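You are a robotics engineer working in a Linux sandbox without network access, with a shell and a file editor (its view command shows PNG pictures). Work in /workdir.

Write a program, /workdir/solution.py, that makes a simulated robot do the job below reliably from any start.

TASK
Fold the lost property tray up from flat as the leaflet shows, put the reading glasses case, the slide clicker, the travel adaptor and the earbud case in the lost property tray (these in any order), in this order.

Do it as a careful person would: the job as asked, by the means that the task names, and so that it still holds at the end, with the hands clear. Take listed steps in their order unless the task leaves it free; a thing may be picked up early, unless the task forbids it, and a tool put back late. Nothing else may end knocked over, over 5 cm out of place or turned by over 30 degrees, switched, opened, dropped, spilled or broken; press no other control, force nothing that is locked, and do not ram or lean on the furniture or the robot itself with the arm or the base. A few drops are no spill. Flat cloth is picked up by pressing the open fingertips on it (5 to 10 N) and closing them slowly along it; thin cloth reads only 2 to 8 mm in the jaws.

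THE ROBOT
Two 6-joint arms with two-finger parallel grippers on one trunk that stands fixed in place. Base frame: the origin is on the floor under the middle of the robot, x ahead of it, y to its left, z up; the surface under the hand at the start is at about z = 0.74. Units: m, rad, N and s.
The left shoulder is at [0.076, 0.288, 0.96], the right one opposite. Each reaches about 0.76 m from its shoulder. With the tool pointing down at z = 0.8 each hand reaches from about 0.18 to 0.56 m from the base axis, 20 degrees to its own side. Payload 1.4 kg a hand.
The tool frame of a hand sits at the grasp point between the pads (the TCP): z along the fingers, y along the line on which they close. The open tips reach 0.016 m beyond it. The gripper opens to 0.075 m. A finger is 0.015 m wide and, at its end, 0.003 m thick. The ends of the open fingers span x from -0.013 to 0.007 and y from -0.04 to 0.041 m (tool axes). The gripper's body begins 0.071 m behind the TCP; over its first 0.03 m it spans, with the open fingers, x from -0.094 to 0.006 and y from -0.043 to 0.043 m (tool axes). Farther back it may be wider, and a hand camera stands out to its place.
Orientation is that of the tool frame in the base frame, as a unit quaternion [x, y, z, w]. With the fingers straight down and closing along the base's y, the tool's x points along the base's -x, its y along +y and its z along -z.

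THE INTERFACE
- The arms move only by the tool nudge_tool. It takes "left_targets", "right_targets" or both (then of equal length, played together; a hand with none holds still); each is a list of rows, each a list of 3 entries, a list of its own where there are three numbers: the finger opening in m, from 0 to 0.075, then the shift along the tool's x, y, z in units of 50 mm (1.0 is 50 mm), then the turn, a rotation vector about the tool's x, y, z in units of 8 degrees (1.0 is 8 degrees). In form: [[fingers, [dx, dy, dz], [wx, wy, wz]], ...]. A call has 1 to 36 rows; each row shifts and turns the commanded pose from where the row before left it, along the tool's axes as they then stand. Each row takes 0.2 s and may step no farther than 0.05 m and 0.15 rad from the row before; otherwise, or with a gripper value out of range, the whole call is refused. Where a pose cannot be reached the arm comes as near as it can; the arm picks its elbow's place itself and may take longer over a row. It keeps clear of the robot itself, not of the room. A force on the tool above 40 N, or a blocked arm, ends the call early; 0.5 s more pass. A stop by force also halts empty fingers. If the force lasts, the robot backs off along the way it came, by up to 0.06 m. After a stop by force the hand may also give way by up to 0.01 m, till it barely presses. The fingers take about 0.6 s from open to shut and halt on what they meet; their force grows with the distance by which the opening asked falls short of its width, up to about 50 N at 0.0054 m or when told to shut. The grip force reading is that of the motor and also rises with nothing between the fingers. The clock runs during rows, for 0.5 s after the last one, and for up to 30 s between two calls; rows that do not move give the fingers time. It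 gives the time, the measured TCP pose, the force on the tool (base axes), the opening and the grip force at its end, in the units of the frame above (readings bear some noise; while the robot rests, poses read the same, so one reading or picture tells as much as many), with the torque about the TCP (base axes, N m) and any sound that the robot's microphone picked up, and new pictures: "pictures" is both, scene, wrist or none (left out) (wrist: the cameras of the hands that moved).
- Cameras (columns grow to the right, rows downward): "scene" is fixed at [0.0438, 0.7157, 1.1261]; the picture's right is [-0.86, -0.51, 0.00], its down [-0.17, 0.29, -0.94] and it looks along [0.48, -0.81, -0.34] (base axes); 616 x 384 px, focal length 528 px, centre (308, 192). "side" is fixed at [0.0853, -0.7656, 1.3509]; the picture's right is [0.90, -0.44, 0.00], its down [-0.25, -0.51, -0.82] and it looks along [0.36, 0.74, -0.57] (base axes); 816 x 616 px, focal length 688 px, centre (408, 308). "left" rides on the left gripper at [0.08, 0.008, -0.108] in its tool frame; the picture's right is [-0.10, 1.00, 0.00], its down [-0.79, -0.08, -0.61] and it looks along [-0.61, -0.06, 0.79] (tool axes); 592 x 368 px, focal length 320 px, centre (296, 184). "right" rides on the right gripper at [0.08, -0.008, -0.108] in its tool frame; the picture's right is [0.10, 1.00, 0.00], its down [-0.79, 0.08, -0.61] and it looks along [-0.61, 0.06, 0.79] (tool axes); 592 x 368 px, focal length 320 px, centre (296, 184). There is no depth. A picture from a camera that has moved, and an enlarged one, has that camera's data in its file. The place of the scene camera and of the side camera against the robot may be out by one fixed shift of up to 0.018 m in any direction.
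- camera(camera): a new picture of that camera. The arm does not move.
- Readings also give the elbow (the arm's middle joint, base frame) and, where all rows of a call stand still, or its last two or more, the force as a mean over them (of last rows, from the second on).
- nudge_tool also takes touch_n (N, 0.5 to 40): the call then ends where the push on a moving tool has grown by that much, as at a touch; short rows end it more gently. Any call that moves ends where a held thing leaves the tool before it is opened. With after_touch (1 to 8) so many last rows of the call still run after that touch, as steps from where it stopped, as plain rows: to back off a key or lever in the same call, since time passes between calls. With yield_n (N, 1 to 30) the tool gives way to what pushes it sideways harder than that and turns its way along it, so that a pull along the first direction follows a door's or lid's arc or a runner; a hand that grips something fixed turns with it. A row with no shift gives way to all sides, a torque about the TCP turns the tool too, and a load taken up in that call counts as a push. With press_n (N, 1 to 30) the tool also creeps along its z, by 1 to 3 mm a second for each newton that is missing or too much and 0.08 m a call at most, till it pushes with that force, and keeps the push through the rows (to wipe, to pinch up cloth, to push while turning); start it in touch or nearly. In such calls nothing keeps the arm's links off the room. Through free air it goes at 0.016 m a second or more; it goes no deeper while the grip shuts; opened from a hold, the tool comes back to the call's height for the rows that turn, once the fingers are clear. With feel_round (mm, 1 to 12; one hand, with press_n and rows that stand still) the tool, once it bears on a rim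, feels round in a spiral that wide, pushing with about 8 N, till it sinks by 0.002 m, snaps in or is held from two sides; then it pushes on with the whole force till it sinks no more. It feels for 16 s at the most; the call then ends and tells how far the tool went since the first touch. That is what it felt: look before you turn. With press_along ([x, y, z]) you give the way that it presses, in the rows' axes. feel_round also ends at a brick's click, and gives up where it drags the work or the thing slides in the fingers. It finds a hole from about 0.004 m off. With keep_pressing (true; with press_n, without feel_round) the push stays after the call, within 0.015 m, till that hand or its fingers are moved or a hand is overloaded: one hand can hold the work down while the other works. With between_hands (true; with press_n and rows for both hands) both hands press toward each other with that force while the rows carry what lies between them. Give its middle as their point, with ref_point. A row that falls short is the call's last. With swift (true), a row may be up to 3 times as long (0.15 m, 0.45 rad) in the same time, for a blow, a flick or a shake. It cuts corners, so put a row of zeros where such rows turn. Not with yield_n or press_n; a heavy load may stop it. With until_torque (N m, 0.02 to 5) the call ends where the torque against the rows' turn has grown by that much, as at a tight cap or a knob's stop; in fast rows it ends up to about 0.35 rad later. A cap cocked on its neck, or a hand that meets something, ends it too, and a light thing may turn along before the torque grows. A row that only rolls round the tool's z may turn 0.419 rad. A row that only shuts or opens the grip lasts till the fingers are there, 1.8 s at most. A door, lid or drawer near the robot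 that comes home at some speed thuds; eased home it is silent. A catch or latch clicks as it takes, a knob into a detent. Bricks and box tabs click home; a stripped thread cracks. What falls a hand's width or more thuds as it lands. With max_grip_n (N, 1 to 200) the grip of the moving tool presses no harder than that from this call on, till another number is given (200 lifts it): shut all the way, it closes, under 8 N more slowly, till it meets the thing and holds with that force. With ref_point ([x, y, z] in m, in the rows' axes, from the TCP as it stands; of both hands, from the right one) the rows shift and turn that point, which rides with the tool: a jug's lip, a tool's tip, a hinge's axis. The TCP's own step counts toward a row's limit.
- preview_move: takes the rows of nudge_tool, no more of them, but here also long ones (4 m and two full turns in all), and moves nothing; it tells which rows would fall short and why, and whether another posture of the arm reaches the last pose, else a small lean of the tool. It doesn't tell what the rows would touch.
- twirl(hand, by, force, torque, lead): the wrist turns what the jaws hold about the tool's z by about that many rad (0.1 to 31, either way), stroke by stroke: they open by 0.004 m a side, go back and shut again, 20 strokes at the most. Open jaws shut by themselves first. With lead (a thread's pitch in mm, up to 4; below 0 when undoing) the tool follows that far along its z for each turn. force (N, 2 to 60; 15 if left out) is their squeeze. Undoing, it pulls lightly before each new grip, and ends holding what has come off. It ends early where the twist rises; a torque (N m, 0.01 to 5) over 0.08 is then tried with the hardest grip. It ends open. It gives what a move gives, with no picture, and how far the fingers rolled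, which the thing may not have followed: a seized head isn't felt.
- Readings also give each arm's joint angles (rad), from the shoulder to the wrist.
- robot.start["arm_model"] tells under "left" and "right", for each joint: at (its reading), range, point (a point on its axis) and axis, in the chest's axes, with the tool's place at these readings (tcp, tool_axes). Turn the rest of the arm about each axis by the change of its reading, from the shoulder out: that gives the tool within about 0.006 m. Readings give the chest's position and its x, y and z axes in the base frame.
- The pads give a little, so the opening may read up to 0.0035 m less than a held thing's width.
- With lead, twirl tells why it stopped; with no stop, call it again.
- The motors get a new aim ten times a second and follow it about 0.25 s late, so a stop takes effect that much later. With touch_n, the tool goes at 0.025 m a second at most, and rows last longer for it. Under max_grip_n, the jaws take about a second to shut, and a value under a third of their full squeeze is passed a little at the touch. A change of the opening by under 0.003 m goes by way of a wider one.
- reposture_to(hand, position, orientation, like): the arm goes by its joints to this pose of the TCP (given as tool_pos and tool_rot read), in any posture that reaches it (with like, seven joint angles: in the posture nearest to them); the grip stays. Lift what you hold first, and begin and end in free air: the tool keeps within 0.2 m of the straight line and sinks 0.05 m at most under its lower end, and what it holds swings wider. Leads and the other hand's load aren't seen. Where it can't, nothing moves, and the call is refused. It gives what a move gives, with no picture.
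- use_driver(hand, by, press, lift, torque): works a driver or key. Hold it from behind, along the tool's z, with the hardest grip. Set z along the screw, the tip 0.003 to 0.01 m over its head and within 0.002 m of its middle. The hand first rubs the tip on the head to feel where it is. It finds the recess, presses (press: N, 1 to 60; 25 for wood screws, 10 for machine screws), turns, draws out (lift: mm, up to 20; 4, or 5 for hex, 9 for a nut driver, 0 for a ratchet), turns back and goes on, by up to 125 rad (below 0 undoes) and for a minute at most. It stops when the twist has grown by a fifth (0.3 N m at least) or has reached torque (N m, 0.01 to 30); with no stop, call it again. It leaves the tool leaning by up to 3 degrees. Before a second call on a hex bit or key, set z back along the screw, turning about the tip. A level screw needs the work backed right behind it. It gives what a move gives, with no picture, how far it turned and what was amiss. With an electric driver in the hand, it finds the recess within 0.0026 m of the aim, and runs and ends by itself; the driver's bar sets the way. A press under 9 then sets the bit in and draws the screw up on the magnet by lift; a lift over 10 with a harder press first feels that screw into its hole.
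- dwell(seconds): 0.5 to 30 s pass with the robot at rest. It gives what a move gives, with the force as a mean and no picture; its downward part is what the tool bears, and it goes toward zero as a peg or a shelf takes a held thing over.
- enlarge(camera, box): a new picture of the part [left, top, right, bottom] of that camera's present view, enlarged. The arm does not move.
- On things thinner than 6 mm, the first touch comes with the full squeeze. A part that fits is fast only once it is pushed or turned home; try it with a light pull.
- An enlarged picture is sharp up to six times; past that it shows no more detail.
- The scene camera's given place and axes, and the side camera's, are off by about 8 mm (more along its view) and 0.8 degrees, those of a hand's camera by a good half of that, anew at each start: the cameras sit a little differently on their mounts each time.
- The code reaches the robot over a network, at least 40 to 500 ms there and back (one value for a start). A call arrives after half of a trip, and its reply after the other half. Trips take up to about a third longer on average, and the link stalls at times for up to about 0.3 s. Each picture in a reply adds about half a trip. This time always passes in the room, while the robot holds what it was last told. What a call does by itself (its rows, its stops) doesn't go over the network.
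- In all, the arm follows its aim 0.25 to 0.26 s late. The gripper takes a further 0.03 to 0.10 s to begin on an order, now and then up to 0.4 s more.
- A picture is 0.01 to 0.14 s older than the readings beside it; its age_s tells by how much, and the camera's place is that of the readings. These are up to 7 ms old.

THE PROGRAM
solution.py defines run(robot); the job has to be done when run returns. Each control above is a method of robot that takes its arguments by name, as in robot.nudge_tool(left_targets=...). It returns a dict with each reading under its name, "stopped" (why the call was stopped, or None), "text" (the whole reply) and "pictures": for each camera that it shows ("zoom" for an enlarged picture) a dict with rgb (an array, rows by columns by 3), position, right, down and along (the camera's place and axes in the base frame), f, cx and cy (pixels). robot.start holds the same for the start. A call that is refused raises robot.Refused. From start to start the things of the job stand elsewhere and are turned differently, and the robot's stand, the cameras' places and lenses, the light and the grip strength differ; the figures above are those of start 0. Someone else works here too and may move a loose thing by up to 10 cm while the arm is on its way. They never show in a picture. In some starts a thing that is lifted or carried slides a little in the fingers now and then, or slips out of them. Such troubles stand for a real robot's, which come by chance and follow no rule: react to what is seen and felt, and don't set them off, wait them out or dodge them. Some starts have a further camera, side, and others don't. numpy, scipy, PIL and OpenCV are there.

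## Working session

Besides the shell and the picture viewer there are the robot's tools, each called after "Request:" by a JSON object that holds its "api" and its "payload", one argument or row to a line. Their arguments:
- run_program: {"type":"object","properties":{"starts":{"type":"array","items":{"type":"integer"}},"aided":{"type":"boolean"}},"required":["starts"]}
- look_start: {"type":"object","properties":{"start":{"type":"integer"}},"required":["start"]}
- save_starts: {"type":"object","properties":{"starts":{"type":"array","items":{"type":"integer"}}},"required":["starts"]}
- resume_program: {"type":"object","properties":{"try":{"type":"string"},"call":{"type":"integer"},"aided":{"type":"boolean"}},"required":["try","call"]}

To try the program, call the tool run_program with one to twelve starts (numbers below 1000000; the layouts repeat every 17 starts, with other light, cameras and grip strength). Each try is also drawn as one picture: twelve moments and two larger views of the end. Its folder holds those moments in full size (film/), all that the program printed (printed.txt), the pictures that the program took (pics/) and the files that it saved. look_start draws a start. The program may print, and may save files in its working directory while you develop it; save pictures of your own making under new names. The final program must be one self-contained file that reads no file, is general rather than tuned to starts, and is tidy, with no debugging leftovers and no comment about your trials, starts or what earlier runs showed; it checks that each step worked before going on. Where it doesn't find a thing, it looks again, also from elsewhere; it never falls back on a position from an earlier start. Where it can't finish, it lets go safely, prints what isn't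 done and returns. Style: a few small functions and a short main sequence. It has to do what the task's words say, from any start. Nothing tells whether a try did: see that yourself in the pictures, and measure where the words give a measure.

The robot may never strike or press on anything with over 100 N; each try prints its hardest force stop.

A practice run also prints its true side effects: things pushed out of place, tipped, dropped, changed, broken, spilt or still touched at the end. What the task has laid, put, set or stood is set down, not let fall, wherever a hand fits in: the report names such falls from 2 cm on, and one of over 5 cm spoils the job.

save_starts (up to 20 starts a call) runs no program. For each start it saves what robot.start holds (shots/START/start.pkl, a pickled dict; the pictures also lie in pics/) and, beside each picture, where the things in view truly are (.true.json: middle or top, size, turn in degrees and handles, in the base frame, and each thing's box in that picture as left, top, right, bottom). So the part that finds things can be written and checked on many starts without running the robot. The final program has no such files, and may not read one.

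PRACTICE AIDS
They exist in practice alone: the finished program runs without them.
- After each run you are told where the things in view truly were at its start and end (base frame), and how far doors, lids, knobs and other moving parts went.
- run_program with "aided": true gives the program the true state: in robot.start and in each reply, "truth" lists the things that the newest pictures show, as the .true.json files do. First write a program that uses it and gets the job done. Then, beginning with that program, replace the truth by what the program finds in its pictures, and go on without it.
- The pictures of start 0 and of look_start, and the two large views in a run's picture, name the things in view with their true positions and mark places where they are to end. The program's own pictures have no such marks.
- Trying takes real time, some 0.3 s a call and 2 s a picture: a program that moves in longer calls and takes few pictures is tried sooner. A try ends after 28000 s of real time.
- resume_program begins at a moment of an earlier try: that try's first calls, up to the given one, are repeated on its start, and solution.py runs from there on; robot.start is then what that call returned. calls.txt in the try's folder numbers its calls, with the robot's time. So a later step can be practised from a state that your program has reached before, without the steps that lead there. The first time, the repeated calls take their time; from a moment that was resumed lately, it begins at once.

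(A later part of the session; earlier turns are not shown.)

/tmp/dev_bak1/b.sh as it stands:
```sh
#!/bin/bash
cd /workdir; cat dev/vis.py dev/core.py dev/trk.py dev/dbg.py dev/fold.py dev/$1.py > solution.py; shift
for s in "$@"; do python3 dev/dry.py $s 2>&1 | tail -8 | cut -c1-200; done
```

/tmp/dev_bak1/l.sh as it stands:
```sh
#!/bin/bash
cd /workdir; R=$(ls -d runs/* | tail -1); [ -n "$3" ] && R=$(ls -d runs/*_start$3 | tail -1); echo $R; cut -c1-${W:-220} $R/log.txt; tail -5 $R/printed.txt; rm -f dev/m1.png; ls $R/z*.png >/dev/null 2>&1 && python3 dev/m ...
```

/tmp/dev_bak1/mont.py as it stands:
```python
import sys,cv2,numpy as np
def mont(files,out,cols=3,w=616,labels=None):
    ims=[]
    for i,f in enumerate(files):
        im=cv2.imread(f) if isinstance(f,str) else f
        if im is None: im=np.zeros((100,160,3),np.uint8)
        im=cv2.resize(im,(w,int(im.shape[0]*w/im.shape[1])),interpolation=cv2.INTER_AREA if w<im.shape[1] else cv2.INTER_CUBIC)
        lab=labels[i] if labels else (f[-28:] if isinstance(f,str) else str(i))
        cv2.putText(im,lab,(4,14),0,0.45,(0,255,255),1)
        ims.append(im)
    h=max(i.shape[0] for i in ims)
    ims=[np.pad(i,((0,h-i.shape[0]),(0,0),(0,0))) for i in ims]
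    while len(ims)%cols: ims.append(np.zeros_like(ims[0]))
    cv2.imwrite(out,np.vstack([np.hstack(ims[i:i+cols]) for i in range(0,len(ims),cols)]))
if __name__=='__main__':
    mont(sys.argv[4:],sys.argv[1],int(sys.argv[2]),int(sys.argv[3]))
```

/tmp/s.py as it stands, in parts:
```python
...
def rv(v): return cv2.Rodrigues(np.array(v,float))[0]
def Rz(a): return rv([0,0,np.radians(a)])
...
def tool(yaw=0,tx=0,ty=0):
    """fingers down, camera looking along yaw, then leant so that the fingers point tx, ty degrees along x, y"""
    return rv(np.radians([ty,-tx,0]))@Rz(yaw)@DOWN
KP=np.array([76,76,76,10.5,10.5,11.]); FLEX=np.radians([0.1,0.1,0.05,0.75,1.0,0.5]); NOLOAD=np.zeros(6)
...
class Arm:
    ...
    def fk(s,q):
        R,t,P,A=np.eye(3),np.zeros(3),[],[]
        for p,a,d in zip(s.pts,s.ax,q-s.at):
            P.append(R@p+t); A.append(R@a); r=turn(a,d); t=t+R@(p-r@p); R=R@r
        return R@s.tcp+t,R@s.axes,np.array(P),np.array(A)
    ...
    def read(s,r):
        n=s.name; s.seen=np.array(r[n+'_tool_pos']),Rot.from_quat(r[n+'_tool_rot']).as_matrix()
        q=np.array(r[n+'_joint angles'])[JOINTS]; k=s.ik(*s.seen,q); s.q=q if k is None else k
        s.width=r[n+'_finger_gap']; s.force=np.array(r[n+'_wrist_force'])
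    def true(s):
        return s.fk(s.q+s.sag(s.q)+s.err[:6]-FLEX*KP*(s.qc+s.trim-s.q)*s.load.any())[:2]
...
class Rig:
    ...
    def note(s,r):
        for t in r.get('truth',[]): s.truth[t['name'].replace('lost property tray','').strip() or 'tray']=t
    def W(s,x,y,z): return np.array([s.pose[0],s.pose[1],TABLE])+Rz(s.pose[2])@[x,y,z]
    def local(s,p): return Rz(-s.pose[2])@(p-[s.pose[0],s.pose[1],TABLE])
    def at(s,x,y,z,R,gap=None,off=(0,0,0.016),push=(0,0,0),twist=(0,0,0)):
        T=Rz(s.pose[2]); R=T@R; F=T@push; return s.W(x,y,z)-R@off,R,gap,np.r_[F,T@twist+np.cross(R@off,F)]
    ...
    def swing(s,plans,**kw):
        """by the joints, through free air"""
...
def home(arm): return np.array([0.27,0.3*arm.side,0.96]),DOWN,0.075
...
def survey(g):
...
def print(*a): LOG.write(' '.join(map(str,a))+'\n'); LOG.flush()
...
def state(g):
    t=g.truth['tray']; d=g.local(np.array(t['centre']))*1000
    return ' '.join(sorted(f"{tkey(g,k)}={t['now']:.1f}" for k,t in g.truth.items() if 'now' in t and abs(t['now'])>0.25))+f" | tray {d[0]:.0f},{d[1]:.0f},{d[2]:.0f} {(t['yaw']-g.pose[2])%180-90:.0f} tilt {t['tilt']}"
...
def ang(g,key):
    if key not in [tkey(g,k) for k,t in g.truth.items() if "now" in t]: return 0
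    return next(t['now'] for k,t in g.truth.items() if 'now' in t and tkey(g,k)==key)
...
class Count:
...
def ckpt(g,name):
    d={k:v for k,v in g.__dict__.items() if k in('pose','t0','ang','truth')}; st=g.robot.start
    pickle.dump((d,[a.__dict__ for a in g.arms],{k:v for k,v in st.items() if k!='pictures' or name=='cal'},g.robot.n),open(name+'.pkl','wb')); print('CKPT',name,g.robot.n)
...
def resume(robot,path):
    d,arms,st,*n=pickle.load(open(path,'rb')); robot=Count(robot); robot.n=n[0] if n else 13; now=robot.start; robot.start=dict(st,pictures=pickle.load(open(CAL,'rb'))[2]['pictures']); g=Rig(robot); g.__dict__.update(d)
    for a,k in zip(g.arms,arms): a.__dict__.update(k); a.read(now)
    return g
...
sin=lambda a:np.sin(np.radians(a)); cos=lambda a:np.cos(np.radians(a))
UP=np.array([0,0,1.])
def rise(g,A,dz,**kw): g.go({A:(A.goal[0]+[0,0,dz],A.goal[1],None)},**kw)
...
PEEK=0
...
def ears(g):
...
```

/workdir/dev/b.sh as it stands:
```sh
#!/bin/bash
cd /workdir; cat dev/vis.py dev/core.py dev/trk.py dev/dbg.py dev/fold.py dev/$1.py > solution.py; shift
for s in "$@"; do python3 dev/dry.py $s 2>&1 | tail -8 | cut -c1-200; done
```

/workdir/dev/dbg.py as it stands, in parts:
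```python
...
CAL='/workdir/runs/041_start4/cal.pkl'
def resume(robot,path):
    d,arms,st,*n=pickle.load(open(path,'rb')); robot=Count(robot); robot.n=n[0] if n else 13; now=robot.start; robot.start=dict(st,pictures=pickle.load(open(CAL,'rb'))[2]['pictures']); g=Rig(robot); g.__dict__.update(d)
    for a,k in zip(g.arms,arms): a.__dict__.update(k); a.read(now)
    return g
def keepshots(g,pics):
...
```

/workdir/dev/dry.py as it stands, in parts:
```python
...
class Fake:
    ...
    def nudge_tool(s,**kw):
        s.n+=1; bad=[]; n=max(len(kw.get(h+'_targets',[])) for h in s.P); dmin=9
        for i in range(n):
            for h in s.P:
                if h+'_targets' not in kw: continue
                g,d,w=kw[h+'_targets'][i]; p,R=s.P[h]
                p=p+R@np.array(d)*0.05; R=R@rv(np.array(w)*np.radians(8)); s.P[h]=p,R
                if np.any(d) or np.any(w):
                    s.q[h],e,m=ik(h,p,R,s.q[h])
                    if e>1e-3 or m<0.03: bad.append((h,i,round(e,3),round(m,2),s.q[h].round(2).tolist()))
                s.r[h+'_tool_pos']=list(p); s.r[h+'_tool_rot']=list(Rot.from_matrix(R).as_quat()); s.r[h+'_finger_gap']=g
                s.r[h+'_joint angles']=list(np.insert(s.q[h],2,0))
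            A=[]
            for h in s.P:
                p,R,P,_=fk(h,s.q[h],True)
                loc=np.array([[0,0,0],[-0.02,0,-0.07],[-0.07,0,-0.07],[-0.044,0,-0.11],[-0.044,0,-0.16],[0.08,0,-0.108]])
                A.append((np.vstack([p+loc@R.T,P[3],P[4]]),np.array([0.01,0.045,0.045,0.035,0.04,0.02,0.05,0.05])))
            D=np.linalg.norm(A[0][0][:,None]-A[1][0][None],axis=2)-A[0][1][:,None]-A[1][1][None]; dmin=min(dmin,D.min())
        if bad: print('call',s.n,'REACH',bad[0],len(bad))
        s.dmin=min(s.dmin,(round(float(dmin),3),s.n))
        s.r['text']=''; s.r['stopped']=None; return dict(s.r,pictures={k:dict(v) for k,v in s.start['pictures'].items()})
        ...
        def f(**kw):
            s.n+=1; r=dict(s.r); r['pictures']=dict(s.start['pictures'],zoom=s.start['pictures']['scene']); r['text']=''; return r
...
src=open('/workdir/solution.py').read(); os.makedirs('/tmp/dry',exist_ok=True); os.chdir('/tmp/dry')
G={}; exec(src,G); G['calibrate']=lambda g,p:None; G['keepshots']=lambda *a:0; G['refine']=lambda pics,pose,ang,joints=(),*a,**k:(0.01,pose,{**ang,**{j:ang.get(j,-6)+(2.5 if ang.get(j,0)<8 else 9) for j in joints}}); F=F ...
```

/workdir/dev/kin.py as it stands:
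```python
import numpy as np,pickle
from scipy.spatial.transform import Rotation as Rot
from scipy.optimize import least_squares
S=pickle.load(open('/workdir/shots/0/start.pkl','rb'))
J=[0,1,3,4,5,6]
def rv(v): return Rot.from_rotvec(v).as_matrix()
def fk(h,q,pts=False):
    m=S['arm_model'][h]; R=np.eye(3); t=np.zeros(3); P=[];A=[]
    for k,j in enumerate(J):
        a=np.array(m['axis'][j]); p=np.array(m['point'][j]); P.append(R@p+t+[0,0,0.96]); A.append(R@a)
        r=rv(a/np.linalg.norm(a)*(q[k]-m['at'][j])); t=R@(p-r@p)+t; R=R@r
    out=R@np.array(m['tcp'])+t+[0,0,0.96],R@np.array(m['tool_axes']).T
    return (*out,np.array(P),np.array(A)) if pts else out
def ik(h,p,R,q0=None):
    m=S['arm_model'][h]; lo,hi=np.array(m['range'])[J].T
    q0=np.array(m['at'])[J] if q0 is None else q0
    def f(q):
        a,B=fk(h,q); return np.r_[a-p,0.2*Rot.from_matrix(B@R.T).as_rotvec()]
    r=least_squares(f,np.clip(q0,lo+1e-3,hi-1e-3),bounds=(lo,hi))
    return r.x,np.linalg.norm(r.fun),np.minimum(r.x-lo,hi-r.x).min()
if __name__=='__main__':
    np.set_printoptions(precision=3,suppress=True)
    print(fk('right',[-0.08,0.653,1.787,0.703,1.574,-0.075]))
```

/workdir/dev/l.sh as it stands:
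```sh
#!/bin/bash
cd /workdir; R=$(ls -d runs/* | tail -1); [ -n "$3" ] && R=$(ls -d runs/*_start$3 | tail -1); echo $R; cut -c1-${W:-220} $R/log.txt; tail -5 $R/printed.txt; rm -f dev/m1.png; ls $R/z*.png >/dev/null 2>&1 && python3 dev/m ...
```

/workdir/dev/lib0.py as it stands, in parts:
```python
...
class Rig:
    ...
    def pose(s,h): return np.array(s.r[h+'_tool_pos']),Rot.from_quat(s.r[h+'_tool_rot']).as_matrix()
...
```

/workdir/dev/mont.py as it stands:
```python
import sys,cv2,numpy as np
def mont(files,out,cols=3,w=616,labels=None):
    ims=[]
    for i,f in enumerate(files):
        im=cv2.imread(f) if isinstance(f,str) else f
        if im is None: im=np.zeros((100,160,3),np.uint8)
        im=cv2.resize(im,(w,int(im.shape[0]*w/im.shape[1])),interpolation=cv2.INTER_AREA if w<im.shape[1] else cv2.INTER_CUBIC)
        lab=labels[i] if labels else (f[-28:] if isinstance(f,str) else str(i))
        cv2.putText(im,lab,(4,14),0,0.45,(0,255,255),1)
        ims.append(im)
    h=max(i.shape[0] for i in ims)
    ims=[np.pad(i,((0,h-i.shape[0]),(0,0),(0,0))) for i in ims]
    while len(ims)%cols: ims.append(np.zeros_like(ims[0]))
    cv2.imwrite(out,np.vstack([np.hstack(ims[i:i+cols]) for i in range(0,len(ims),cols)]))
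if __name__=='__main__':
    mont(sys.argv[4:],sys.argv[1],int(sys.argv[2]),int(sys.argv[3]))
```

Request:
{"api": "run_program", "payload": {
  "starts": [4],
  "aided": true
}}

```text
start 4: the program ran to its end; ended at 155 s after 109 calls; force stops 0; side effects: none; picture: runs/077_start4/film.png
truly, at the start (base frame, m): lost property tray middle [0.401, -0.001, 0.741], turned 97.0 degrees; reading glasses case middle [0.439, 0.33, 0.756], turned -54.0 degrees; lost property tray inside top [0.397, -0.002, 0.743], turned 97.0 degrees; slide clicker middle [0.426, -0.485, 0.75], turned 120.0 degrees; travel adaptor middle [0.309, -0.352, 0.759], turned -102.0 degrees; earbud case middle [0.292, 0.314, 0.752], turned 23.0 degrees; lost property tray right back ear middle [0.282, 0.14, 0.741], turned to 0.0 degrees (shut 90.0, open 0.0); lost property tray right outer wall middle [0.384, 0.148, 0.741], turned to 0.0 degrees (shut 90.0, open 0.0); lost property tray right wall top middle [0.38, 0.177, 0.741], turned to 0.0 degrees (shut 90.0, open 0.0); lost property tray right inner wall middle [0.377, 0.207, 0.741], turned to 0.0 degrees (shut 90.0, open 0.0); lost property tray back wall middle [0.299, -0.013, 0.741], turned to 0.0 degrees (shut 90.0, open 0.0); lost property tray right front ear middle [0.485, 0.164, 0.741], turned to 0.0 degrees (shut 90.0, open 0.0); lost property tray left back ear middle [0.318, -0.166, 0.741], turned to 0.0 degrees (shut 90.0, open 0.0); lost property tray front wall middle [0.504, 0.011, 0.741], turned to 0.0 degrees (shut 90.0, open 0.0); lost property tray left wall top middle [0.422, -0.18, 0.741], turned to 0.0 degrees (shut 90.0, open 0.0); lost property tray left outer wall middle [0.419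, -0.15, 0.741], turned to 0.0 degrees (shut 90.0, open 0.0)
truly, at the end (base frame, m): lost property tray middle [0.421, -0.003, 0.741], turned 105.0 degrees; reading glasses case middle [0.439, 0.33, 0.756], turned -54.0 degrees; lost property tray inside top [0.417, -0.004, 0.743], turned 105.0 degrees; slide clicker middle [0.426, -0.485, 0.75], turned 120.0 degrees; travel adaptor middle [0.309, -0.352, 0.759], turned -102.0 degrees; earbud case middle [0.292, 0.314, 0.752], turned 23.0 degrees; lost property tray right inner wall middle [0.368, 0.199, 0.742], turned to -0.0 degrees (shut 90.0, open 0.0); lost property tray left back ear middle [0.361, -0.178, 0.742], turned to 0.1 degrees (shut 90.0, open 0.0); lost property tray right wall top middle [0.375, 0.171, 0.742], turned to 0.0 degrees (shut 90.0, open 0.0); lost property tray right back ear middle [0.283, 0.12, 0.742], turned to 0.0 degrees (shut 90.0, open 0.0); lost property tray right outer wall middle [0.383, 0.142, 0.742], turned to 0.2 degrees (shut 90.0, open 0.0); lost property tray left inner wall middle [0.474, -0.206, 0.742], turned to -0.0 degrees (shut 90.0, open 0.0); lost property tray left wall top middle [0.466, -0.177, 0.742], turned to -0.0 degrees (shut 90.0, open 0.0); lost property tray left outer wall middle [0.459, -0.149, 0.742], turned to 0.3 degrees (shut 90.0, open 0.0); lost property tray right front ear middle [0.48, 0.172, 0.742], turned to 0.3 degrees (shut 90.0, open 0.0); lost property tray back wall middle [0.321, -0.029, 0.742], turned to 0.3 degrees (shut 90.0, open 0.0)
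truly, parts that move: lost property tray right back ear turns from 90 (shut) to 0 (open) degrees: 0 at the start, 0 to 0.1 on the way, 0 at the end; lost property tray right outer wall turns from 90 (shut) to 0 (open) degrees: 0 at the start, 0 to 0.7 on the way, 0.2 at the end; lost property tray right wall top turns from 90 (shut) to 0 (open) degrees: 0 at the start, 0 to 0 on the way, 0 at the end; lost property tray right inner wall turns from 90 (shut) to 0 (open) degrees: 0 at the start, 0 to 0 on the way, -0 at the end; lost property tray back wall turns from 90 (shut) to 0 (open) degrees: 0 at the start, 0 to 6.3 on the way, 0.3 at the end; lost property tray right front ear turns from 90 (shut) to 0 (open) degrees: 0 at the start, 0 to 0.3 on the way, 0.3 at the end; lost property tray left back ear turns from 90 (shut) to 0 (open) degrees: 0 at the start, 0 to 0.1 on the way, 0.1 at the end; lost property tray front wall turns from 90 (shut) to 0 (open) degrees: 0 at the start, 0 to 4.4 on the way, 0.7 at the end
```

```bash
cd /workdir; W=110 dev/l.sh 3 450 | head -60
```

```text
runs/077_start4
CAL [ 0.3922 -0.0027  7.069 ] 1462 1628 0.19 [2, 2]
CKPT cal 13
wall 1 7 3 75 0.006
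 in (51,1,3) g75 b(0,-0) 0 | y9
 18 (49,11,3) g75 b(0,-0) 0 | y9
 | tray 9,1,1 -0 tilt 0
wall 1 7 6 60 0.012
 in (50,1,7) g60 b(0,-0) 0 | y9
 18 (49,11,6) g60 b(0,-0) 0 | y8
oR=0.3 | tray 9,0,1 0 tilt 0
wall 1 8 3 60 0.02
 in (51,1,3) g60 b(0,-0) 0 | y9
 18 (49,12,3) g60 b(0,-0) 0 | y8
oR=0.3 | tray 8,1,2 0 tilt 0
wall -1 7 3 75 0.006
 in (52,-1,4) g75 b(0,-0) 0 | y-13
 18 (-3,31,14) g75 b(0,-0) 0 | y-14
 | tray 14,-2,2 2 tilt 0
wall -1 7 6 60 0.012
 in (52,-0,7) g60 b(0,-0) 1 | y-12
 18 (52,11,6) g60 b(0,-0) 5 | y-13
 30 (50,20,5) g60 b(0,-0) 6 | y-13
 42 (-7,43,15) g60 b(0,-0) 0 | y-15
F=0.7 | tray 15,-3,1 2 tilt 0
wall -1 8 3 60 0.02
 in (46,1,5) g60 b(0,-0) 0 | y-19
 18 (-13,39,16) g60 b(0,-0) 0 | y-19
F=0.7 N=0.3 eFL=0.3 eFR=0.3 oR=0.3 | tray 19,-2,1 4 tilt 0
```

```bash
cd /workdir; cat > dev/flap.py <<'EOF'
class Holder:
    """one hand's shut fingertips pressed on the tray's floor"""
    def __init__(s,g,B,x,y,n=18,lean=35):
        s.g,s.B,s.n=g,B,n; H=lambda z,n=0:g.at(x,y,z,tool(0,12,-lean*B.side),0.002,push=(0,0,-n))
        g.swing({B:H(0.1)},max_grip_n=200); g.go({B:H(0.018)}); g.go({B:H(0.004,3)},step=0.005); s.spot=B.true(); g.go(s.against(NOLOAD))
    def against(s,load):
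        F=np.r_[-0.75*load[:2],-s.n]; return {s.B:(*s.spot,None,np.r_[F,np.cross(0.016*s.spot[1][:,2],F)])}
    def leave(s):
        g,B=s.g,s.B; g.go({B:(*B.true(),None)}); rise(g,B,0.1)
class Flap:
    """poses of the outer fingertip at one flap, in mm outward from its crease and up from the table"""
    def __init__(s,holder,A,hinge,out,ks,pitch=0):
        s.holder,s.g,s.A,s.ks,s.pitch=holder,holder.g,A,ks,pitch; s.hinge,s.out=np.array([*hinge,0]),np.array([*out,0.]); s.axis=np.cross(s.out,UP)
        s.yaw=-90*A.side if out[0] else 0; s.outer=np.sign(tool(s.yaw)[:,1]@s.out); s.bias=np.zeros(6); s.dz=1.5; s.b=A.side; s.x=0.005*bool(out[0])
    def __call__(s,u,z,lean,gap,inw=0,down=0,M=0):
        R=tool(s.yaw,*-lean*s.out[:2])@rv([0,-np.radians(s.pitch),0])
        p,R,gap,load=s.g.at(*(s.hinge+u/1e3*s.out+(z+s.dz)/1e3*UP),R,gap/1e3,(s.x,s.outer*gap/2e3,0.016),-inw*s.out-down*UP,M*s.axis)
        return p,R,gap,load+s.bias
    def tip(s):
        q=(tip(s.g,s.A,(s.x,s.outer*s.A.width/2,0.016))-s.hinge)*1e3; return q@s.out,q[2]-s.dz
    def log(s,k=''):
        g,A=s.g,s.A; g.note(g.robot.camera(camera='scene')) if PEEK else 0; u,z=s.tip(); f=Rz(-g.pose[2])@s.bias[:3]; lean=-np.degrees(np.arcsin((A.true()[1]@rv([0,np.radians(s.pitch),0]))[:,2]@Rz(g.pose[2])@s.out))
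        d=g.local(np.array(g.truth['tray']['centre']))*1e3; e=s.ks[0][-1]
        print(f' {k} ({u:.0f},{z:.0f},{lean:.0f}) g{A.width*1e3:.0f} b({-f@s.out:.0f},{-f[2]:.0f})',*[round(ang(g,k)) for k in s.ks],'|',*[round(ang(g,k)) for k in('F','N','eF'+e,'eN'+e) if e in'LR' and ang(g,'F')>1],f'y{d@s.out:.0f}',f"{(g.truth['tray']['yaw']-g.pose[2])%180-90:.0f}")
    def go(s,*ways,tag='',**kw):
        ways=[s(*w) for w in ways]; ok=s.g.go({s.A:ways,**s.holder.against(ways[-1][3])},**kw)
        if tag: s.log(tag)
        return ok
    def run(s,*ways,tol=0.004,tries=3,cap=4,log=1):
        """through the ways, pushing more or less till the hand is at each"""
        A=s.A
        for w in ways:
            for _ in range(tries):
                was=A.true()[0]; s.go(w,step=0.015); now=A.true()[0]; miss=s(*w)[0]-now; far=np.linalg.norm(miss)
                if far<tol: break
                t,_,P,X=A.fk(A.q); J=np.cross(X,t-P).T; gain=max(0.8,0.008/far) if np.linalg.norm(now-was)<0.0015 else 0.8
                s.bias[:3]=np.clip(s.bias[:3]+gain*np.linalg.solve(J/KP@J.T,miss),-cap,cap)
            if log or w is ways[-1]: s.log(tuple(int(k) for k in w[:2]))
    def zoom(s,name): zoom(s.g,s.g.W(0,0.13*s.b,0.05),0.15,name,'side' if s.b<0 else 'scene')
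def end_flap(holder,A): return Flap(holder,A,(0,0.1233*A.side),(0,A.side),[k+('L' if A.side>0 else 'R') for k in'oti'])
def arc(r,th,lean,gap,along,across): return r*cos(th),r*sin(th),lean,gap,along*cos(th)+across*sin(th),along*sin(th)-across*cos(th)
def touch_edge(E,r,H,lean,gap):
    E.g.swing({E.A:E(r+12,60,lean,gap)},max_grip_n=200); E.go((r+11,12,lean,gap)); E.go((r+10,0,lean,gap,0,3),(r+10,0,lean,gap,0,9),step=0.004); E.dz+=E.tip()[1]
    E.go(*[(r,0,lean,gap,h,v) for h,v in((6,7),(6,7),(H,4),(H,4),(H,2),(H,1))],step=0.01,hold=1,tag='in')
    return E.tip()[0]>r-8
def fold_wall(holder,A,a,top=161):
    g=holder.g; E=Flap(holder,A,(0.0765*a,0.03*A.side),(a,0),['F' if a>0 else 'N'],30 if a>0 else 25); F=lambda th:2.5+0.05*th
    if touch_edge(E,52.8,6.5,4,65):
        E.go(*[arc(53,th,4,65,6.5-th/15,F(th)) for th in(10,20,30)],step=0.012,tag='30')
        if E.tip()[0]>30:
            E.go(*[arc(50,th,4,60,6.5-th/15,F(th)) for th in(45,60)],step=0.012,tag='60')
            E.run(*[arc(47,th,lean,40,2,F(th)) for th,lean in((85,2),(110,-3),(135,-8))],tries=2,tol=0.005,cap=3)
            E.run(arc(47,top-3,-8,40,1,F(top)),tol=0.002,cap=6); E.bias[:]=0
            E.go(arc(47,130,-8,40,0,4),arc(47,95,0,40,0,0),(12,45,0,40),step=0.02)
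    g.go({A:(*A.true(),None)}); rise(g,A,0.06); E.log('off')
EOF
cat > dev/e40.py <<'EOF'
exec(open('/workdir/dev/flap.py').read()); PEEK=1
def run(robot):
    g=Rig(Count(robot)); survey(g); L,R=g.arms; ckpt(g,'cal')
    H=Holder(g,R,0,-0.03)
    for a in(1,-1): fold_wall(H,L,a)
    H.leave(); g.swing({a:home(a) for a in g.arms}); print(state(g))
EOF
dev/b.sh e40 4
```

```text
dry done; closest (0.032, 26) calls 36
```

```bash
cd /workdir; sed -i "s/G\['keepshots'\]=/_t=G['Arm'].true; G['Arm'].true=lambda s:s.goal if hasattr(s,'goal') else _t(s); G['keepshots']=/; s/s.r\[h+'_finger_gap'\]=g/s.r[h+'_finger_gap']=max(g,0.002)/" dev/dry.py; dev/b.sh e40 4
```

```text
dry done; closest (0.022, 61) calls 62
```

Request:
{"api": "run_program", "payload": {
  "starts": [4],
  "aided": true
}}

```text
start 4: the program ran to its end; ended at 64 s after 40 calls; force stops 0; side effects: none; picture: runs/078_start4/film.png
truly, at the start (base frame, m): lost property tray middle [0.401, -0.001, 0.741], turned 97.0 degrees; reading glasses case middle [0.439, 0.33, 0.756], turned -54.0 degrees; lost property tray inside top [0.397, -0.002, 0.743], turned 97.0 degrees; slide clicker middle [0.426, -0.485, 0.75], turned 120.0 degrees; travel adaptor middle [0.309, -0.352, 0.759], turned -102.0 degrees; earbud case middle [0.292, 0.314, 0.752], turned 23.0 degrees; lost property tray right back ear middle [0.282, 0.14, 0.741], turned to 0.0 degrees (shut 90.0, open 0.0); lost property tray right outer wall middle [0.384, 0.148, 0.741], turned to 0.0 degrees (shut 90.0, open 0.0); lost property tray right wall top middle [0.38, 0.177, 0.741], turned to 0.0 degrees (shut 90.0, open 0.0); lost property tray right inner wall middle [0.377, 0.207, 0.741], turned to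 0.0 degrees (shut 90.0, open 0.0); lost property tray back wall middle [0.299, -0.013, 0.741], turned to 0.0 degrees (shut 90.0, open 0.0); lost property tray right front ear middle [0.485, 0.164, 0.741], turned to 0.0 degrees (shut 90.0, open 0.0); lost property tray left back ear middle [0.318, -0.166, 0.741], turned to 0.0 degrees (shut 90.0, open 0.0); lost property tray front wall middle [0.504, 0.011, 0.741], turned to 0.0 degrees (shut 90.0, open 0.0); lost property tray left wall top middle [0.422, -0.18, 0.741], turned to 0.0 degrees (shut 90.0, open 0.0); lost property tray left outer wall middle [0.419, -0.15, 0.741], turned to 0.0 degrees (shut 90.0, open 0.0)
truly, at the end (base frame, m): lost property tray middle [0.403, 0.0, 0.741], turned 96.0 degrees; reading glasses case middle [0.439, 0.33, 0.756], turned -54.0 degrees; lost property tray inside top [0.399, -0.001, 0.743], turned 96.0 degrees; slide clicker middle [0.426, -0.485, 0.75], turned 120.0 degrees; travel adaptor middle [0.309, -0.352, 0.759], turned -102.0 degrees; earbud case middle [0.292, 0.314, 0.752], turned 23.0 degrees; lost property tray left back ear middle [0.318, -0.165, 0.742], turned to 0.0 degrees (shut 90.0, open 0.0); lost property tray right inner wall middle [0.382, 0.208, 0.742], turned to -0.0 degrees (shut 90.0, open 0.0); lost property tray right back ear middle [0.286, 0.142, 0.742], turned to 0.1 degrees (shut 90.0, open 0.0); lost property tray right wall top middle [0.385, 0.178, 0.742], turned to -0.0 degrees (shut 90.0, open 0.0); lost property tray left inner wall middle [0.425, -0.209, 0.743], turned to -0.0 degrees (shut 90.0, open 0.0); lost property tray right outer wall middle [0.388, 0.149, 0.742], turned to 0.1 degrees (shut 90.0, open 0.0); lost property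 tray left wall top middle [0.422, -0.179, 0.742], turned to -0.0 degrees (shut 90.0, open 0.0); lost property tray left outer wall middle [0.419, -0.15, 0.742], turned to 0.7 degrees (shut 90.0, open 0.0); lost property tray right front ear middle [0.489, 0.164, 0.742], turned to 0.0 degrees (shut 90.0, open 0.0); lost property tray back wall middle [0.301, -0.011, 0.742], turned to 0.0 degrees (shut 90.0, open 0.0)
truly, parts that move: lost property tray right back ear turns from 90 (shut) to 0 (open) degrees: 0 at the start, 0 to 0.1 on the way, 0.1 at the end; lost property tray right outer wall turns from 90 (shut) to 0 (open) degrees: 0 at the start, 0 to 0.1 on the way, 0.1 at the end; lost property tray right wall top turns from 90 (shut) to 0 (open) degrees: 0 at the start, 0 to 0 on the way, -0 at the end; lost property tray right inner wall turns from 90 (shut) to 0 (open) degrees: 0 at the start, 0 to 0 on the way, -0 at the end; lost property tray back wall turns from 90 (shut) to 0 (open) degrees: 0 at the start, 0 to 0 on the way, 0 at the end; lost property tray right front ear turns from 90 (shut) to 0 (open) degrees: 0 at the start, 0 to 0 on the way, 0 at the end; lost property tray left back ear turns from 90 (shut) to 0 (open) degrees: 0 at the start, 0 to 0 on the way, 0 at the end; lost property tray front wall turns from 90 (shut) to 0 (open) degrees: 0 at the start, 0 to 0 on the way, 0 at the end
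```

```bash
cd /workdir; W=110 dev/l.sh 3 450 | head -60
```

```text
runs/078_start4
CAL [ 0.3922 -0.0027  7.0668] 1456 1622 0.2 [2, 2]
CKPT cal 13
 in (50,0,4) g65 b(0,-0) 0 | y9 -0
 30 (0,15,12) g65 b(0,-0) 0 | y9 -0
 off (-0,69,13) g65 b(0,-0) 0 | y9 -0
 in (57,-2,3) g66 b(0,-0) 0 | y-11 -1
 30 (11,40,11) g65 b(0,-0) 0 | y-11 -1
 off (11,98,10) g65 b(0,-0) 0 | y-11 -1
oR=0.7 | tray 11,1,1 -1 tilt 0
```

```bash
cd /workdir; python3 - <<'EOF'
s=open('dev/flap.py').read()
i=s.index('def touch_edge')
s=s[:i]+'''def land(E,r,lean,gap):
    E.g.swing({E.A:E(r+12,60,lean,gap)},max_grip_n=200); E.go((r+11,12,lean,gap)); E.go((r+10,0,lean,gap,0,3),(r+10,0,lean,gap,0,9),step=0.004); E.dz+=E.tip()[1]
def slide_in(E,r,H,lean,gap,tag='in'):
    E.go(*[(r,0,lean,gap,h,v) for h,v in((H,8),(H,8),(H+1,7),(H+1,5),(H+1,5),(H,3))],step=0.01,hold=1,tag=tag)
    return E.tip()[0]>r-8
def prise(E,r,H,gap,height):
    """rubs the edge up a little and lets it sink slowly: it then stays a millimetre clear of the table"""
    if not slide_in(E,r,H,4,gap): return False
    for k in range(6):
        E.go((r,height+1.5*k,4,gap,H,-0.5*k),step=0.004,tag='up')
        if E.tip()[1]>height-1: break
    u,z=E.tip(); E.go(*[(u,z,4,gap,h,0) for h in np.linspace(H,-1,6)[1:]],(r+8,z,4,gap,-1),tag='back')
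    return u>r-8
def fold_wall(holder,A,a,lean,top=161):
    g=holder.g; E=Flap(holder,A,(0.0765*a,0.03*A.side),(a,0),['F' if a>0 else 'N'],30 if a>0 else 25); F=lambda th:2.5+0.05*th
    land(E,52.8,4,65)
    if prise(E,52.8,6.5,65,4) and E.go((62,2,lean,50),(62,0,lean,50,0,9),tag='again') and slide_in(E,52.8,6.5,lean,50):
        for th in(10,20,30):
            E.go(arc(52,th,lean,50,6.5-th/15,F(th)-1.5),step=0.012,tag=th)
            if E.tip()[0]<25: break
        else:
            E.go(*[arc(48,th,lean,50,6.5-th/15,F(th)) for th in(45,60)],step=0.012,tag='60')
            E.run(*[arc(47,th,lean,40,2,F(th)) for th,lean in((85,2),(110,-3),(135,-8))],tries=2,tol=0.005,cap=3)
            E.run(arc(47,top-3,-8,40,1,F(top)),tol=0.002,cap=6); E.bias[:]=0
            E.go(arc(47,130,-8,40,0,4),arc(47,95,0,40,0,0),(12,45,0,40),step=0.02)
    g.go({A:(*A.true(),None)}); rise(g,A,0.06); E.log('off')
'''
open('dev/flap.py','w').write(s)
EOF
cat > dev/e40.py <<'EOF'
exec(open('/workdir/dev/flap.py').read()); PEEK=1
def run(robot):
    g=Rig(Count(robot)); survey(g); L,R=g.arms; ckpt(g,'cal')
    H=Holder(g,R,0,-0.03)
    for a in(1,-1):
        for lean in(15,8,24):
            if ang(g,'F' if a>0 else 'N')<20: print('wall',a,lean); fold_wall(H,L,a,lean)
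    H.leave(); g.swing({a:home(a) for a in g.arms}); print(state(g))
EOF
dev/b.sh e40 4
```

```text
call 103 REACH ('left', 0, np.float64(0.0), np.float64(0.02), [0.41, 1.44, 0.24, 1.52, 0.86, -0.91]) 4
dry done; closest (0.022, 217) calls 218 NEAR  [ 1. -0.  0.  1.  4. -2.]
 NEAR  [ 2. -1.  0.  3.  8. -4.]
 NEAR  [ 2. -1.  0.  3.  8. -4.]
 NEAR  [ 2. -1.  0.  3.  8. -4.]
 NEAR  [ 2. -1.  0.  3.  8. -4.]
 NEAR  [ 2. -1.  0.  2.  7. -4.]
```

Request:
{"api": "run_program", "payload": {
  "starts": [4],
  "aided": true
}}

```text
start 4: the program ran to its end; ended at 160 s after 156 calls; force stops 3, the hardest at 40 N; side effects: none; picture: runs/079_start4/film.png
truly, at the start (base frame, m): lost property tray middle [0.401, -0.001, 0.741], turned 97.0 degrees; reading glasses case middle [0.439, 0.33, 0.756], turned -54.0 degrees; lost property tray inside top [0.397, -0.002, 0.743], turned 97.0 degrees; slide clicker middle [0.426, -0.485, 0.75], turned 120.0 degrees; travel adaptor middle [0.309, -0.352, 0.759], turned -102.0 degrees; earbud case middle [0.292, 0.314, 0.752], turned 23.0 degrees; lost property tray right back ear middle [0.282, 0.14, 0.741], turned to 0.0 degrees (shut 90.0, open 0.0); lost property tray right outer wall middle [0.384, 0.148, 0.741], turned to 0.0 degrees (shut 90.0, open 0.0); lost property tray right wall top middle [0.38, 0.177, 0.741], turned to 0.0 degrees (shut 90.0, open 0.0); lost property tray right inner wall middle [0.377, 0.207, 0.741], turned to 0.0 degrees (shut 90.0, open 0.0); lost property tray back wall middle [0.299, -0.013, 0.741], turned to 0.0 degrees (shut 90.0, open 0.0); lost property tray right front ear middle [0.485, 0.164, 0.741], turned to 0.0 degrees (shut 90.0, open 0.0);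 lost property tray left back ear middle [0.318, -0.166, 0.741], turned to 0.0 degrees (shut 90.0, open 0.0); lost property tray front wall middle [0.504, 0.011, 0.741], turned to 0.0 degrees (shut 90.0, open 0.0); lost property tray left wall top middle [0.422, -0.18, 0.741], turned to 0.0 degrees (shut 90.0, open 0.0); lost property tray left outer wall middle [0.419, -0.15, 0.741], turned to 0.0 degrees (shut 90.0, open 0.0)
truly, at the end (base frame, m): lost property tray middle [0.403, -0.004, 0.741], turned 96.0 degrees; reading glasses case middle [0.439, 0.33, 0.756], turned -54.0 degrees; lost property tray inside top [0.399, -0.005, 0.743], turned 96.0 degrees; slide clicker middle [0.426, -0.485, 0.75], turned 120.0 degrees; travel adaptor middle [0.309, -0.352, 0.759], turned -102.0 degrees; earbud case middle [0.292, 0.314, 0.752], turned 23.0 degrees; lost property tray right inner wall middle [0.382, 0.204, 0.742], turned to -0.0 degrees (shut 90.0, open 0.0); lost property tray left back ear middle [0.317, -0.168, 0.743], turned to 1.1 degrees (shut 90.0, open 0.0); lost property tray right back ear middle [0.286, 0.139, 0.742], turned to 0.3 degrees (shut 90.0, open 0.0); lost property tray right wall top middle [0.385, 0.175, 0.742], turned to -0.1 degrees (shut 90.0, open 0.0); lost property tray left inner wall middle [0.424, -0.213, 0.742], turned to -0.0 degrees (shut 90.0, open 0.0); lost property tray left wall top middle [0.421, -0.183, 0.742], turned to -0.1 degrees (shut 90.0, open 0.0); lost property tray right outer wall middle [0.388, 0.145, 0.742], turned to 0.2 degrees (shut 90.0, open 0.0); lost property tray left outer wall middle [0.418, -0.154, 0.742], turned to 0.7 degrees (shut 90.0, open 0.0); lost property tray right front ear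 middle [0.489, 0.159, 0.742], turned to 0.3 degrees (shut 90.0, open 0.0); lost property tray back wall middle [0.3, -0.015, 0.742], turned to 0.9 degrees (shut 90.0, open 0.0)
truly, parts that move: lost property tray right back ear turns from 90 (shut) to 0 (open) degrees: 0 at the start, 0 to 0.4 on the way, 0.3 at the end; lost property tray right outer wall turns from 90 (shut) to 0 (open) degrees: 0 at the start, 0 to 0.3 on the way, 0.2 at the end; lost property tray right wall top turns from 90 (shut) to 0 (open) degrees: 0 at the start, -0.1 to 0 on the way, -0.1 at the end; lost property tray right inner wall turns from 90 (shut) to 0 (open) degrees: 0 at the start, 0 to 0 on the way, -0 at the end; lost property tray back wall turns from 90 (shut) to 0 (open) degrees: 0 at the start, -0.1 to 5.6 on the way, 0.9 at the end; lost property tray right front ear turns from 90 (shut) to 0 (open) degrees: 0 at the start, 0 to 0.3 on the way, 0.3 at the end; lost property tray left back ear turns from 90 (shut) to 0 (open) degrees: 0 at the start, 0 to 1.2 on the way, 1.1 at the end; lost property tray front wall turns from 90 (shut) to 0 (open) degrees: 0 at the start, 0 to 10 on the way, 0.1 at the end
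```

```bash
cd /workdir; W=90 dev/l.sh 3 450 | grep -v NEAR | head -90
```

```text
runs/079_start4
CAL [ 0.3923 -0.0028  7.069 ] 1468 1636 0.2 [2, 2]
CKPT cal 13
wall 1 15
 in (51,0,5) g65 b(0,-0) 0 | y10 -0
 up (50,-1,4) g65 b(0,-0) 0 | y10 -0
 up (50,1,5) g65 b(0,-0) 2 | y10 -0
 up (50,1,5) g66 b(0,-0) 2 | y10 -0
 up (50,2,5) g66 b(0,-0) 4 | y10 -0
 up (50,4,5) g66 b(0,-0) 6 | y10 -0
 back (69,12,2) g65 b(0,-0) 0 | y10 -0
 again (60,-1,15) g50 b(0,-0) 0 | y10 -0
 in (52,-0,15) g50 b(0,-0) 0 | y9 -0
 10 (51,0,15) g50 b(0,-0) 2 | y9 -0
 20 (50,5,15) g51 b(0,-0) 8 | y9 -0
 30 (6,16,23) g50 b(0,-0) 0 | y9 -0
 off (4,72,23) g50 b(0,-0) 0 | y9 -0
wall 1 8
 in (51,0,4) g65 b(0,-0) 0 | y9 -0
 up (50,-0,4) g65 b(0,-0) 0 | y9 -0
 up (50,-0,4) g65 b(0,-0) 0 | y9 -0
 up (50,1,4) g65 b(0,-0) 2 | y9 -0
 up (50,2,5) g65 b(0,-0) 4 | y9 -0
 up (50,5,4) g65 b(0,-0) 6 | y9 -0
 back (71,12,2) g65 b(0,-0) 1 | y9 -0
 again (61,-1,8) g50 b(0,-0) 1 | y9 -0
 in (51,-1,9) g50 b(0,-0) 1 | y9 -0
 10 (50,-0,9) g51 b(0,-0) 2 | y9 -0
 20 (49,5,8) g51 b(0,-0) 8 | y8 -0
 30 (44,7,8) g51 b(0,-0) 10 | y5 2
STOP the force on the tool   [[13, 0, -8], [-4, 0, 18]] row 2 (right
 60 (38,12,9) g50 b(0,-0) 0 | y3 3
 (4, 46) (-40,35,12) g40 b(-3,-2) 0 | y3 3
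 (-16, 44) (-64,20,8) g40 b(-3,-3) 0 | y3 3
 (-33, 33) (-77,4,2) g40 b(-3,-3) 0 | y3 3
 (-43, 17) (-77,5,0) g40 b(-5,6) 0 | y3 3
 off (8,101,2) g40 b(0,-0) 0 | y3 3
wall 1 24
 in (41,-0,7) g65 b(0,-0) 0 | y3 3
 off (37,52,8) g65 b(0,-0) 0 | y3 3
wall -1 15
 in (12,4,12) g65 b(0,-0) 0 | y-3 3
 off (14,63,10) g65 b(0,-0) 0 | y-3 3
wall -1 8
STOP the force on the tool   [[1, -2, 11], [-2, 0, 22]] row 4 (right
 in (69,-1,2) g65 b(0,-0) 0 | y-8 1
 up (61,-0,3) g66 b(0,-0) 0 | y-9 -0
 up (11,10,13) g65 b(0,-0) 0 | y-9 -0
 back (60,4,4) g65 b(0,-0) 0 | y-9 -0
 off (56,59,6) g65 b(0,-0) 0 | y-9 -0
wall -1 24
STOP the force on the tool   [[-2, 2, 15], [0, 2, 19]] row 7 (right
 in (65,-1,3) g65 b(0,-0) 0 | y-9 -1
 up (57,-1,4) g66 b(0,-0) 0 | y-10 -1
 up (57,-2,4) g66 b(0,-0) 1 | y-10 -1
 up (57,-1,4) g66 b(0,-0) 1 | y-10 -1
 up (57,-1,4) g66 b(0,-0) 2 | y-10 -1
 up (57,1,4) g66 b(0,-0) 4 | y-10 -1
 up (56,3,4) g66 b(0,-0) 6 | y-10 -1
 back (56,0,5) g65 b(0,-0) 1 | y-10 -1
 again (56,2,25) g50 b(0,-0) 0 | y-10 -1
 in (58,0,24) g50 b(0,-0) 0 | y-10 -1
 10 (57,-0,24) g51 b(0,-0) 0 | y-10 -1
 20 (19,26,30) g50 b(0,-0) 1 | y-10 -1
 off (12,85,33) g50 b(0,-0) 1 | y-10 -1
N=0.9 eFL=0.3 eFR=0.3 eNL=0.3 eNR=1.1 oR=0.7 | tray 10,-2,1 -1 tilt 0
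```

```bash
cd /workdir; python3 - <<'EOF'
s=open('dev/flap.py').read()
a=s.index('class Holder'); b=s.index('class Flap')
s=s[:a]+'''class Holder:
    """one hand's shut fingertips pressed on the tray's floor"""
    def __init__(s,g,B,x,y,n=19,lean=33):
        s.g,s.B=g,B; H=lambda z,n=0:g.at(x,y,z,tool(0,12,-lean*B.side),0.002,push=(0,0,-n)); s.load=H(0,n)[3]
        g.swing({B:H(0.1)},max_grip_n=200); g.go({B:H(0.018)}); g.go({B:H(0.004,3)},step=0.005); s.press()
    def press(s):
        if not s.B.load.any() or s.B.load[2]>s.load[2]+1: s.g.go({s.B:(*s.B.true(),None,s.load)})
    def leave(s):
        g,B=s.g,s.B; g.go({B:(*B.true(),None)}); rise(g,B,0.1)
'''+s[b:]
s=s.replace("ways=[s(*w) for w in ways]; ok=s.g.go({s.A:ways,**s.holder.against(ways[-1][3])},**kw)","s.holder.press(); ok=s.g.go({s.A:[s(*w) for w in ways]},**kw)")
s+='''
def lift_end(E):
    land(E,109.7,15,50)
    if not slide_in(E,109.7,3,15,50): return False
    E.go(arc(108,10,18,50,2,1),arc(106,22,22,50,1.5,1),step=0.012,tag='22')
    E.run(arc(96,40,28,46,1,1.5),arc(80,55,25,36,1,1.5),arc(62,68,18,24,0,1.5),arc(57,80,6,14,0,2.5),cap=2,tol=0.003,tries=2)
    return True
def crease_top(E):
    g,A=E.g,E.A
    def way(o,t,across=0,along=0,M=0,gap=0): return (53*cos(o)+3*cos(o+t),1.5+53*sin(o)+3*sin(o+t),90-o-t,gap,across*sin(o)+along*cos(o),along*sin(o)-across*cos(o),M)
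    E.bias[:]=0; E.go(way(84,0,2),hold=4,max_grip_n=25,tag='clamp')
    if not 0.001<A.width<0.008: return False
    E.run(way(92,10,1,0,0.08),way(92,33,0,0,0.15),way(70,55,-2,0,0.2),way(45,80,-3,0,0.2),way(28,97,-4,0,0.25),cap=3,tries=2)
    E.bias[:]=0; E.run(way(55,55),tries=1); u,z,lean=way(55,55)[:3]
    E.go((u+10,z,lean,24),hold=1,max_grip_n=200); E.go((u+10+65*sin(lean),z+65*cos(lean),lean,24),tag='free')
    return True
def roll_end(E):
    g,A,b=E.g,E.A,E.b; E.pitch=10
    E.go((125,115,15,46),(110,30,45,46))
    W=lambda u,z,lean,gap,H,V,M:(u,z,lean,gap,H,V,M+(V*u-H*z)/1e3)
    E.run(W(50,38,45,46,0.5,0,0.05),W(21,42,45,45,1.5,2,0.12),W(9,42,35,44,1.5,2,0.15),W(4,38,22,42,2,4,0.2),tries=2)
    if b<0: E.zoom('over')
    E.run(W(3,31,11,39,2,5,0.2),W(2,22,3,36,2,5,0.2),W(2,13,0,32,2,4,0.2))
    if b<0: E.zoom('down')
    E.run(W(2,8,0,20,2,3,0.2),tries=2); E.go(W(2,7,0,0,2,3,0.2),hold=4,tag='pinch')
    E.go(W(2,5,0,0,2,12,0.2),hold=2,tag='press'); E.bias[:]=0
    E.go((12,12,0,34),hold=2,tag='open'); E.go((12,120,0,34),hold=1,tag='off'); E.zoom('done')
'''
open('dev/flap.py','w').write(s)
EOF
cat > dev/e41.py <<'EOF'
exec(open('/workdir/dev/flap.py').read()); PEEK=1
def run(robot):
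    g=resume(robot,'/workdir/runs/061_start4/ears.pkl'); L,R=g.arms; print(g.pose,state(g))
    for A,B in((L,R),(R,L)):
        H=Holder(g,B,0,0.075*B.side); E=end_flap(H,A)
        try: lift_end(E) and crease_top(E) and roll_end(E)
        except Unreachable as e: print(e)
        H.leave(); g.swing({a:home(a) for a in g.arms}); print(state(g))
        d=g.local(np.array(g.truth['tray']['centre'])); print(d)
EOF
dev/b.sh e41 4
```

```text
call 91 REACH ('right', 0, np.float64(0.053), np.float64(0.0), [0.8, 1.04, 0.84, 1.54, 1.99, 0.84]) 2
call 93 REACH ('right', 0, np.float64(0.043), np.float64(0.0), [0.77, 1.04, 0.88, 1.54, 2.01, 0.83]) 2
call 95 REACH ('right', 0, np.float64(0.031), np.float64(0.0), [0.75, 1.08, 0.88, 1.54, 2.01, 0.83]) 2
call 97 REACH ('right', 0, np.float64(0.021), np.float64(0.0), [0.73, 1.08, 0.84, 1.54, 1.95, 0.81]) 3
call 99 REACH ('right', 0, np.float64(0.007), np.float64(0.0), [0.71, 1.06, 0.75, 1.54, 1.81, 0.76]) 1
call 100 REACH ('right', 0, np.float64(0.016), np.float64(0.0), [0.72, 1.01, 0.77, 1.54, 1.81, 0.77]) 3
call 102 REACH ('right', 0, np.float64(0.016), np.float64(0.0), [0.7, 0.89, 0.79, 1.54, 1.76, 0.74]) 1
dry done; closest (-0.081, 89) calls 132
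```

```bash
cd /workdir; python3 - <<'EOF'
s=open('dev/dbg.py').read()
s=s.replace("def resume(robot,path):\n","def resume(robot,path):\n    if robot.start['time_s']<1:\n        g=Rig(Count(robot)); d,arms=pickle.load(open(path,'rb'))[:2]; g.__dict__.update(d); g.swing({a:home(a) for a in g.arms}); return g\n")
open('dev/dbg.py','w').write(s)
EOF
dev/b.sh e41 4
```

```text
dry done; closest (0.09, 90) calls 133
```

Request:
{"api": "resume_program", "payload": {
  "try": "061_start4",
  "call": 408,
  "aided": true
}}

```text
start 4: the program ran to its end; ended at 784 s after 112 calls; force stops 1, the hardest at 40 N; side effects: none; picture: runs/080_start4/film.png
truly, at the start (base frame, m): lost property tray middle [0.401, -0.001, 0.741], turned 97.0 degrees; reading glasses case middle [0.439, 0.33, 0.756], turned -54.0 degrees; lost property tray inside top [0.397, -0.002, 0.743], turned 97.0 degrees; slide clicker middle [0.426, -0.485, 0.75], turned 120.0 degrees; travel adaptor middle [0.309, -0.352, 0.759], turned -102.0 degrees; earbud case middle [0.292, 0.314, 0.752], turned 23.0 degrees; lost property tray right back ear middle [0.282, 0.14, 0.741], turned to 0.0 degrees (shut 90.0, open 0.0); lost property tray right outer wall middle [0.384, 0.148, 0.741], turned to 0.0 degrees (shut 90.0, open 0.0); lost property tray right wall top middle [0.38, 0.177, 0.741], turned to 0.0 degrees (shut 90.0, open 0.0); lost property tray right inner wall middle [0.377, 0.207, 0.741], turned to 0.0 degrees (shut 90.0, open 0.0); lost property tray back wall middle [0.299, -0.013, 0.741], turned to 0.0 degrees (shut 90.0, open 0.0); lost property tray right front ear middle [0.485, 0.164, 0.741], turned to 0.0 degrees (shut 90.0, open 0.0);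 lost property tray left back ear middle [0.318, -0.166, 0.741], turned to 0.0 degrees (shut 90.0, open 0.0); lost property tray front wall middle [0.504, 0.011, 0.741], turned to 0.0 degrees (shut 90.0, open 0.0); lost property tray left wall top middle [0.422, -0.18, 0.741], turned to 0.0 degrees (shut 90.0, open 0.0); lost property tray left outer wall middle [0.419, -0.15, 0.741], turned to 0.0 degrees (shut 90.0, open 0.0)
truly, at the end (base frame, m): lost property tray middle [0.385, 0.043, 0.741], turned 91.0 degrees; reading glasses case middle [0.439, 0.33, 0.756], turned -54.0 degrees; lost property tray inside top [0.381, 0.043, 0.743], turned 91.0 degrees; slide clicker middle [0.426, -0.485, 0.75], turned 120.0 degrees; travel adaptor middle [0.309, -0.352, 0.759], turned -102.0 degrees; earbud case middle [0.292, 0.314, 0.752], turned 23.0 degrees; lost property tray right wall top middle [0.383, 0.2, 0.786], turned to 29.6 degrees (shut 90.0, open 0.0); lost property tray right inner wall middle [0.383, 0.177, 0.801], turned to 73.5 degrees (shut 90.0, open 0.0); lost property tray right back ear middle [0.332, 0.17, 0.775], turned to 77.2 degrees (shut 90.0, open 0.0); lost property tray right outer wall middle [0.383, 0.183, 0.762], turned to 51.2 degrees (shut 90.0, open 0.0); lost property tray right front ear middle [0.433, 0.171, 0.774], turned to 77.3 degrees (shut 90.0, open 0.0); lost property tray left inner wall middle [0.387, -0.166, 0.749], turned to 14.2 degrees (shut 90.0, open 0.0); lost property tray left back ear middle [0.334, -0.089, 0.775], turned to 71.1 degrees (shut 90.0, open 0.0); lost property tray left wall top middle [0.387, -0.137, 0.742], turned to 0.7 degrees (shut 90.0, open 0.0); lost property tray left outer wall middle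 [0.386, -0.107, 0.742], turned to 0.6 degrees (shut 90.0, open 0.0); lost property tray back wall middle [0.301, 0.042, 0.767], turned to 74.0 degrees (shut 90.0, open 0.0)
truly, parts that move: lost property tray right back ear turns from 90 (shut) to 0 (open) degrees: 0 at the start, -1.2 to 151.4 on the way, 77.2 at the end; lost property tray right outer wall turns from 90 (shut) to 0 (open) degrees: 0 at the start, 0 to 91.4 on the way, 51.2 at the end; lost property tray right wall top turns from 90 (shut) to 0 (open) degrees: 0 at the start, -4 to 57 on the way, 29.6 at the end; lost property tray right inner wall turns from 90 (shut) to 0 (open) degrees: 0 at the start, 0 to 125.2 on the way, 73.5 at the end; lost property tray back wall turns from 90 (shut) to 0 (open) degrees: 0 at the start, 0 to 90.6 on the way, 74 at the end; lost property tray right front ear turns from 90 (shut) to 0 (open) degrees: 0 at the start, -5.3 to 151 on the way, 77.3 at the end; lost property tray left back ear turns from 90 (shut) to 0 (open) degrees: 0 at the start, 0 to 151.8 on the way, 71.1 at the end; lost property tray front wall turns from 90 (shut) to 0 (open) degrees: 0 at the start, 0 to 89.8 on the way, 82.1 at the end
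```

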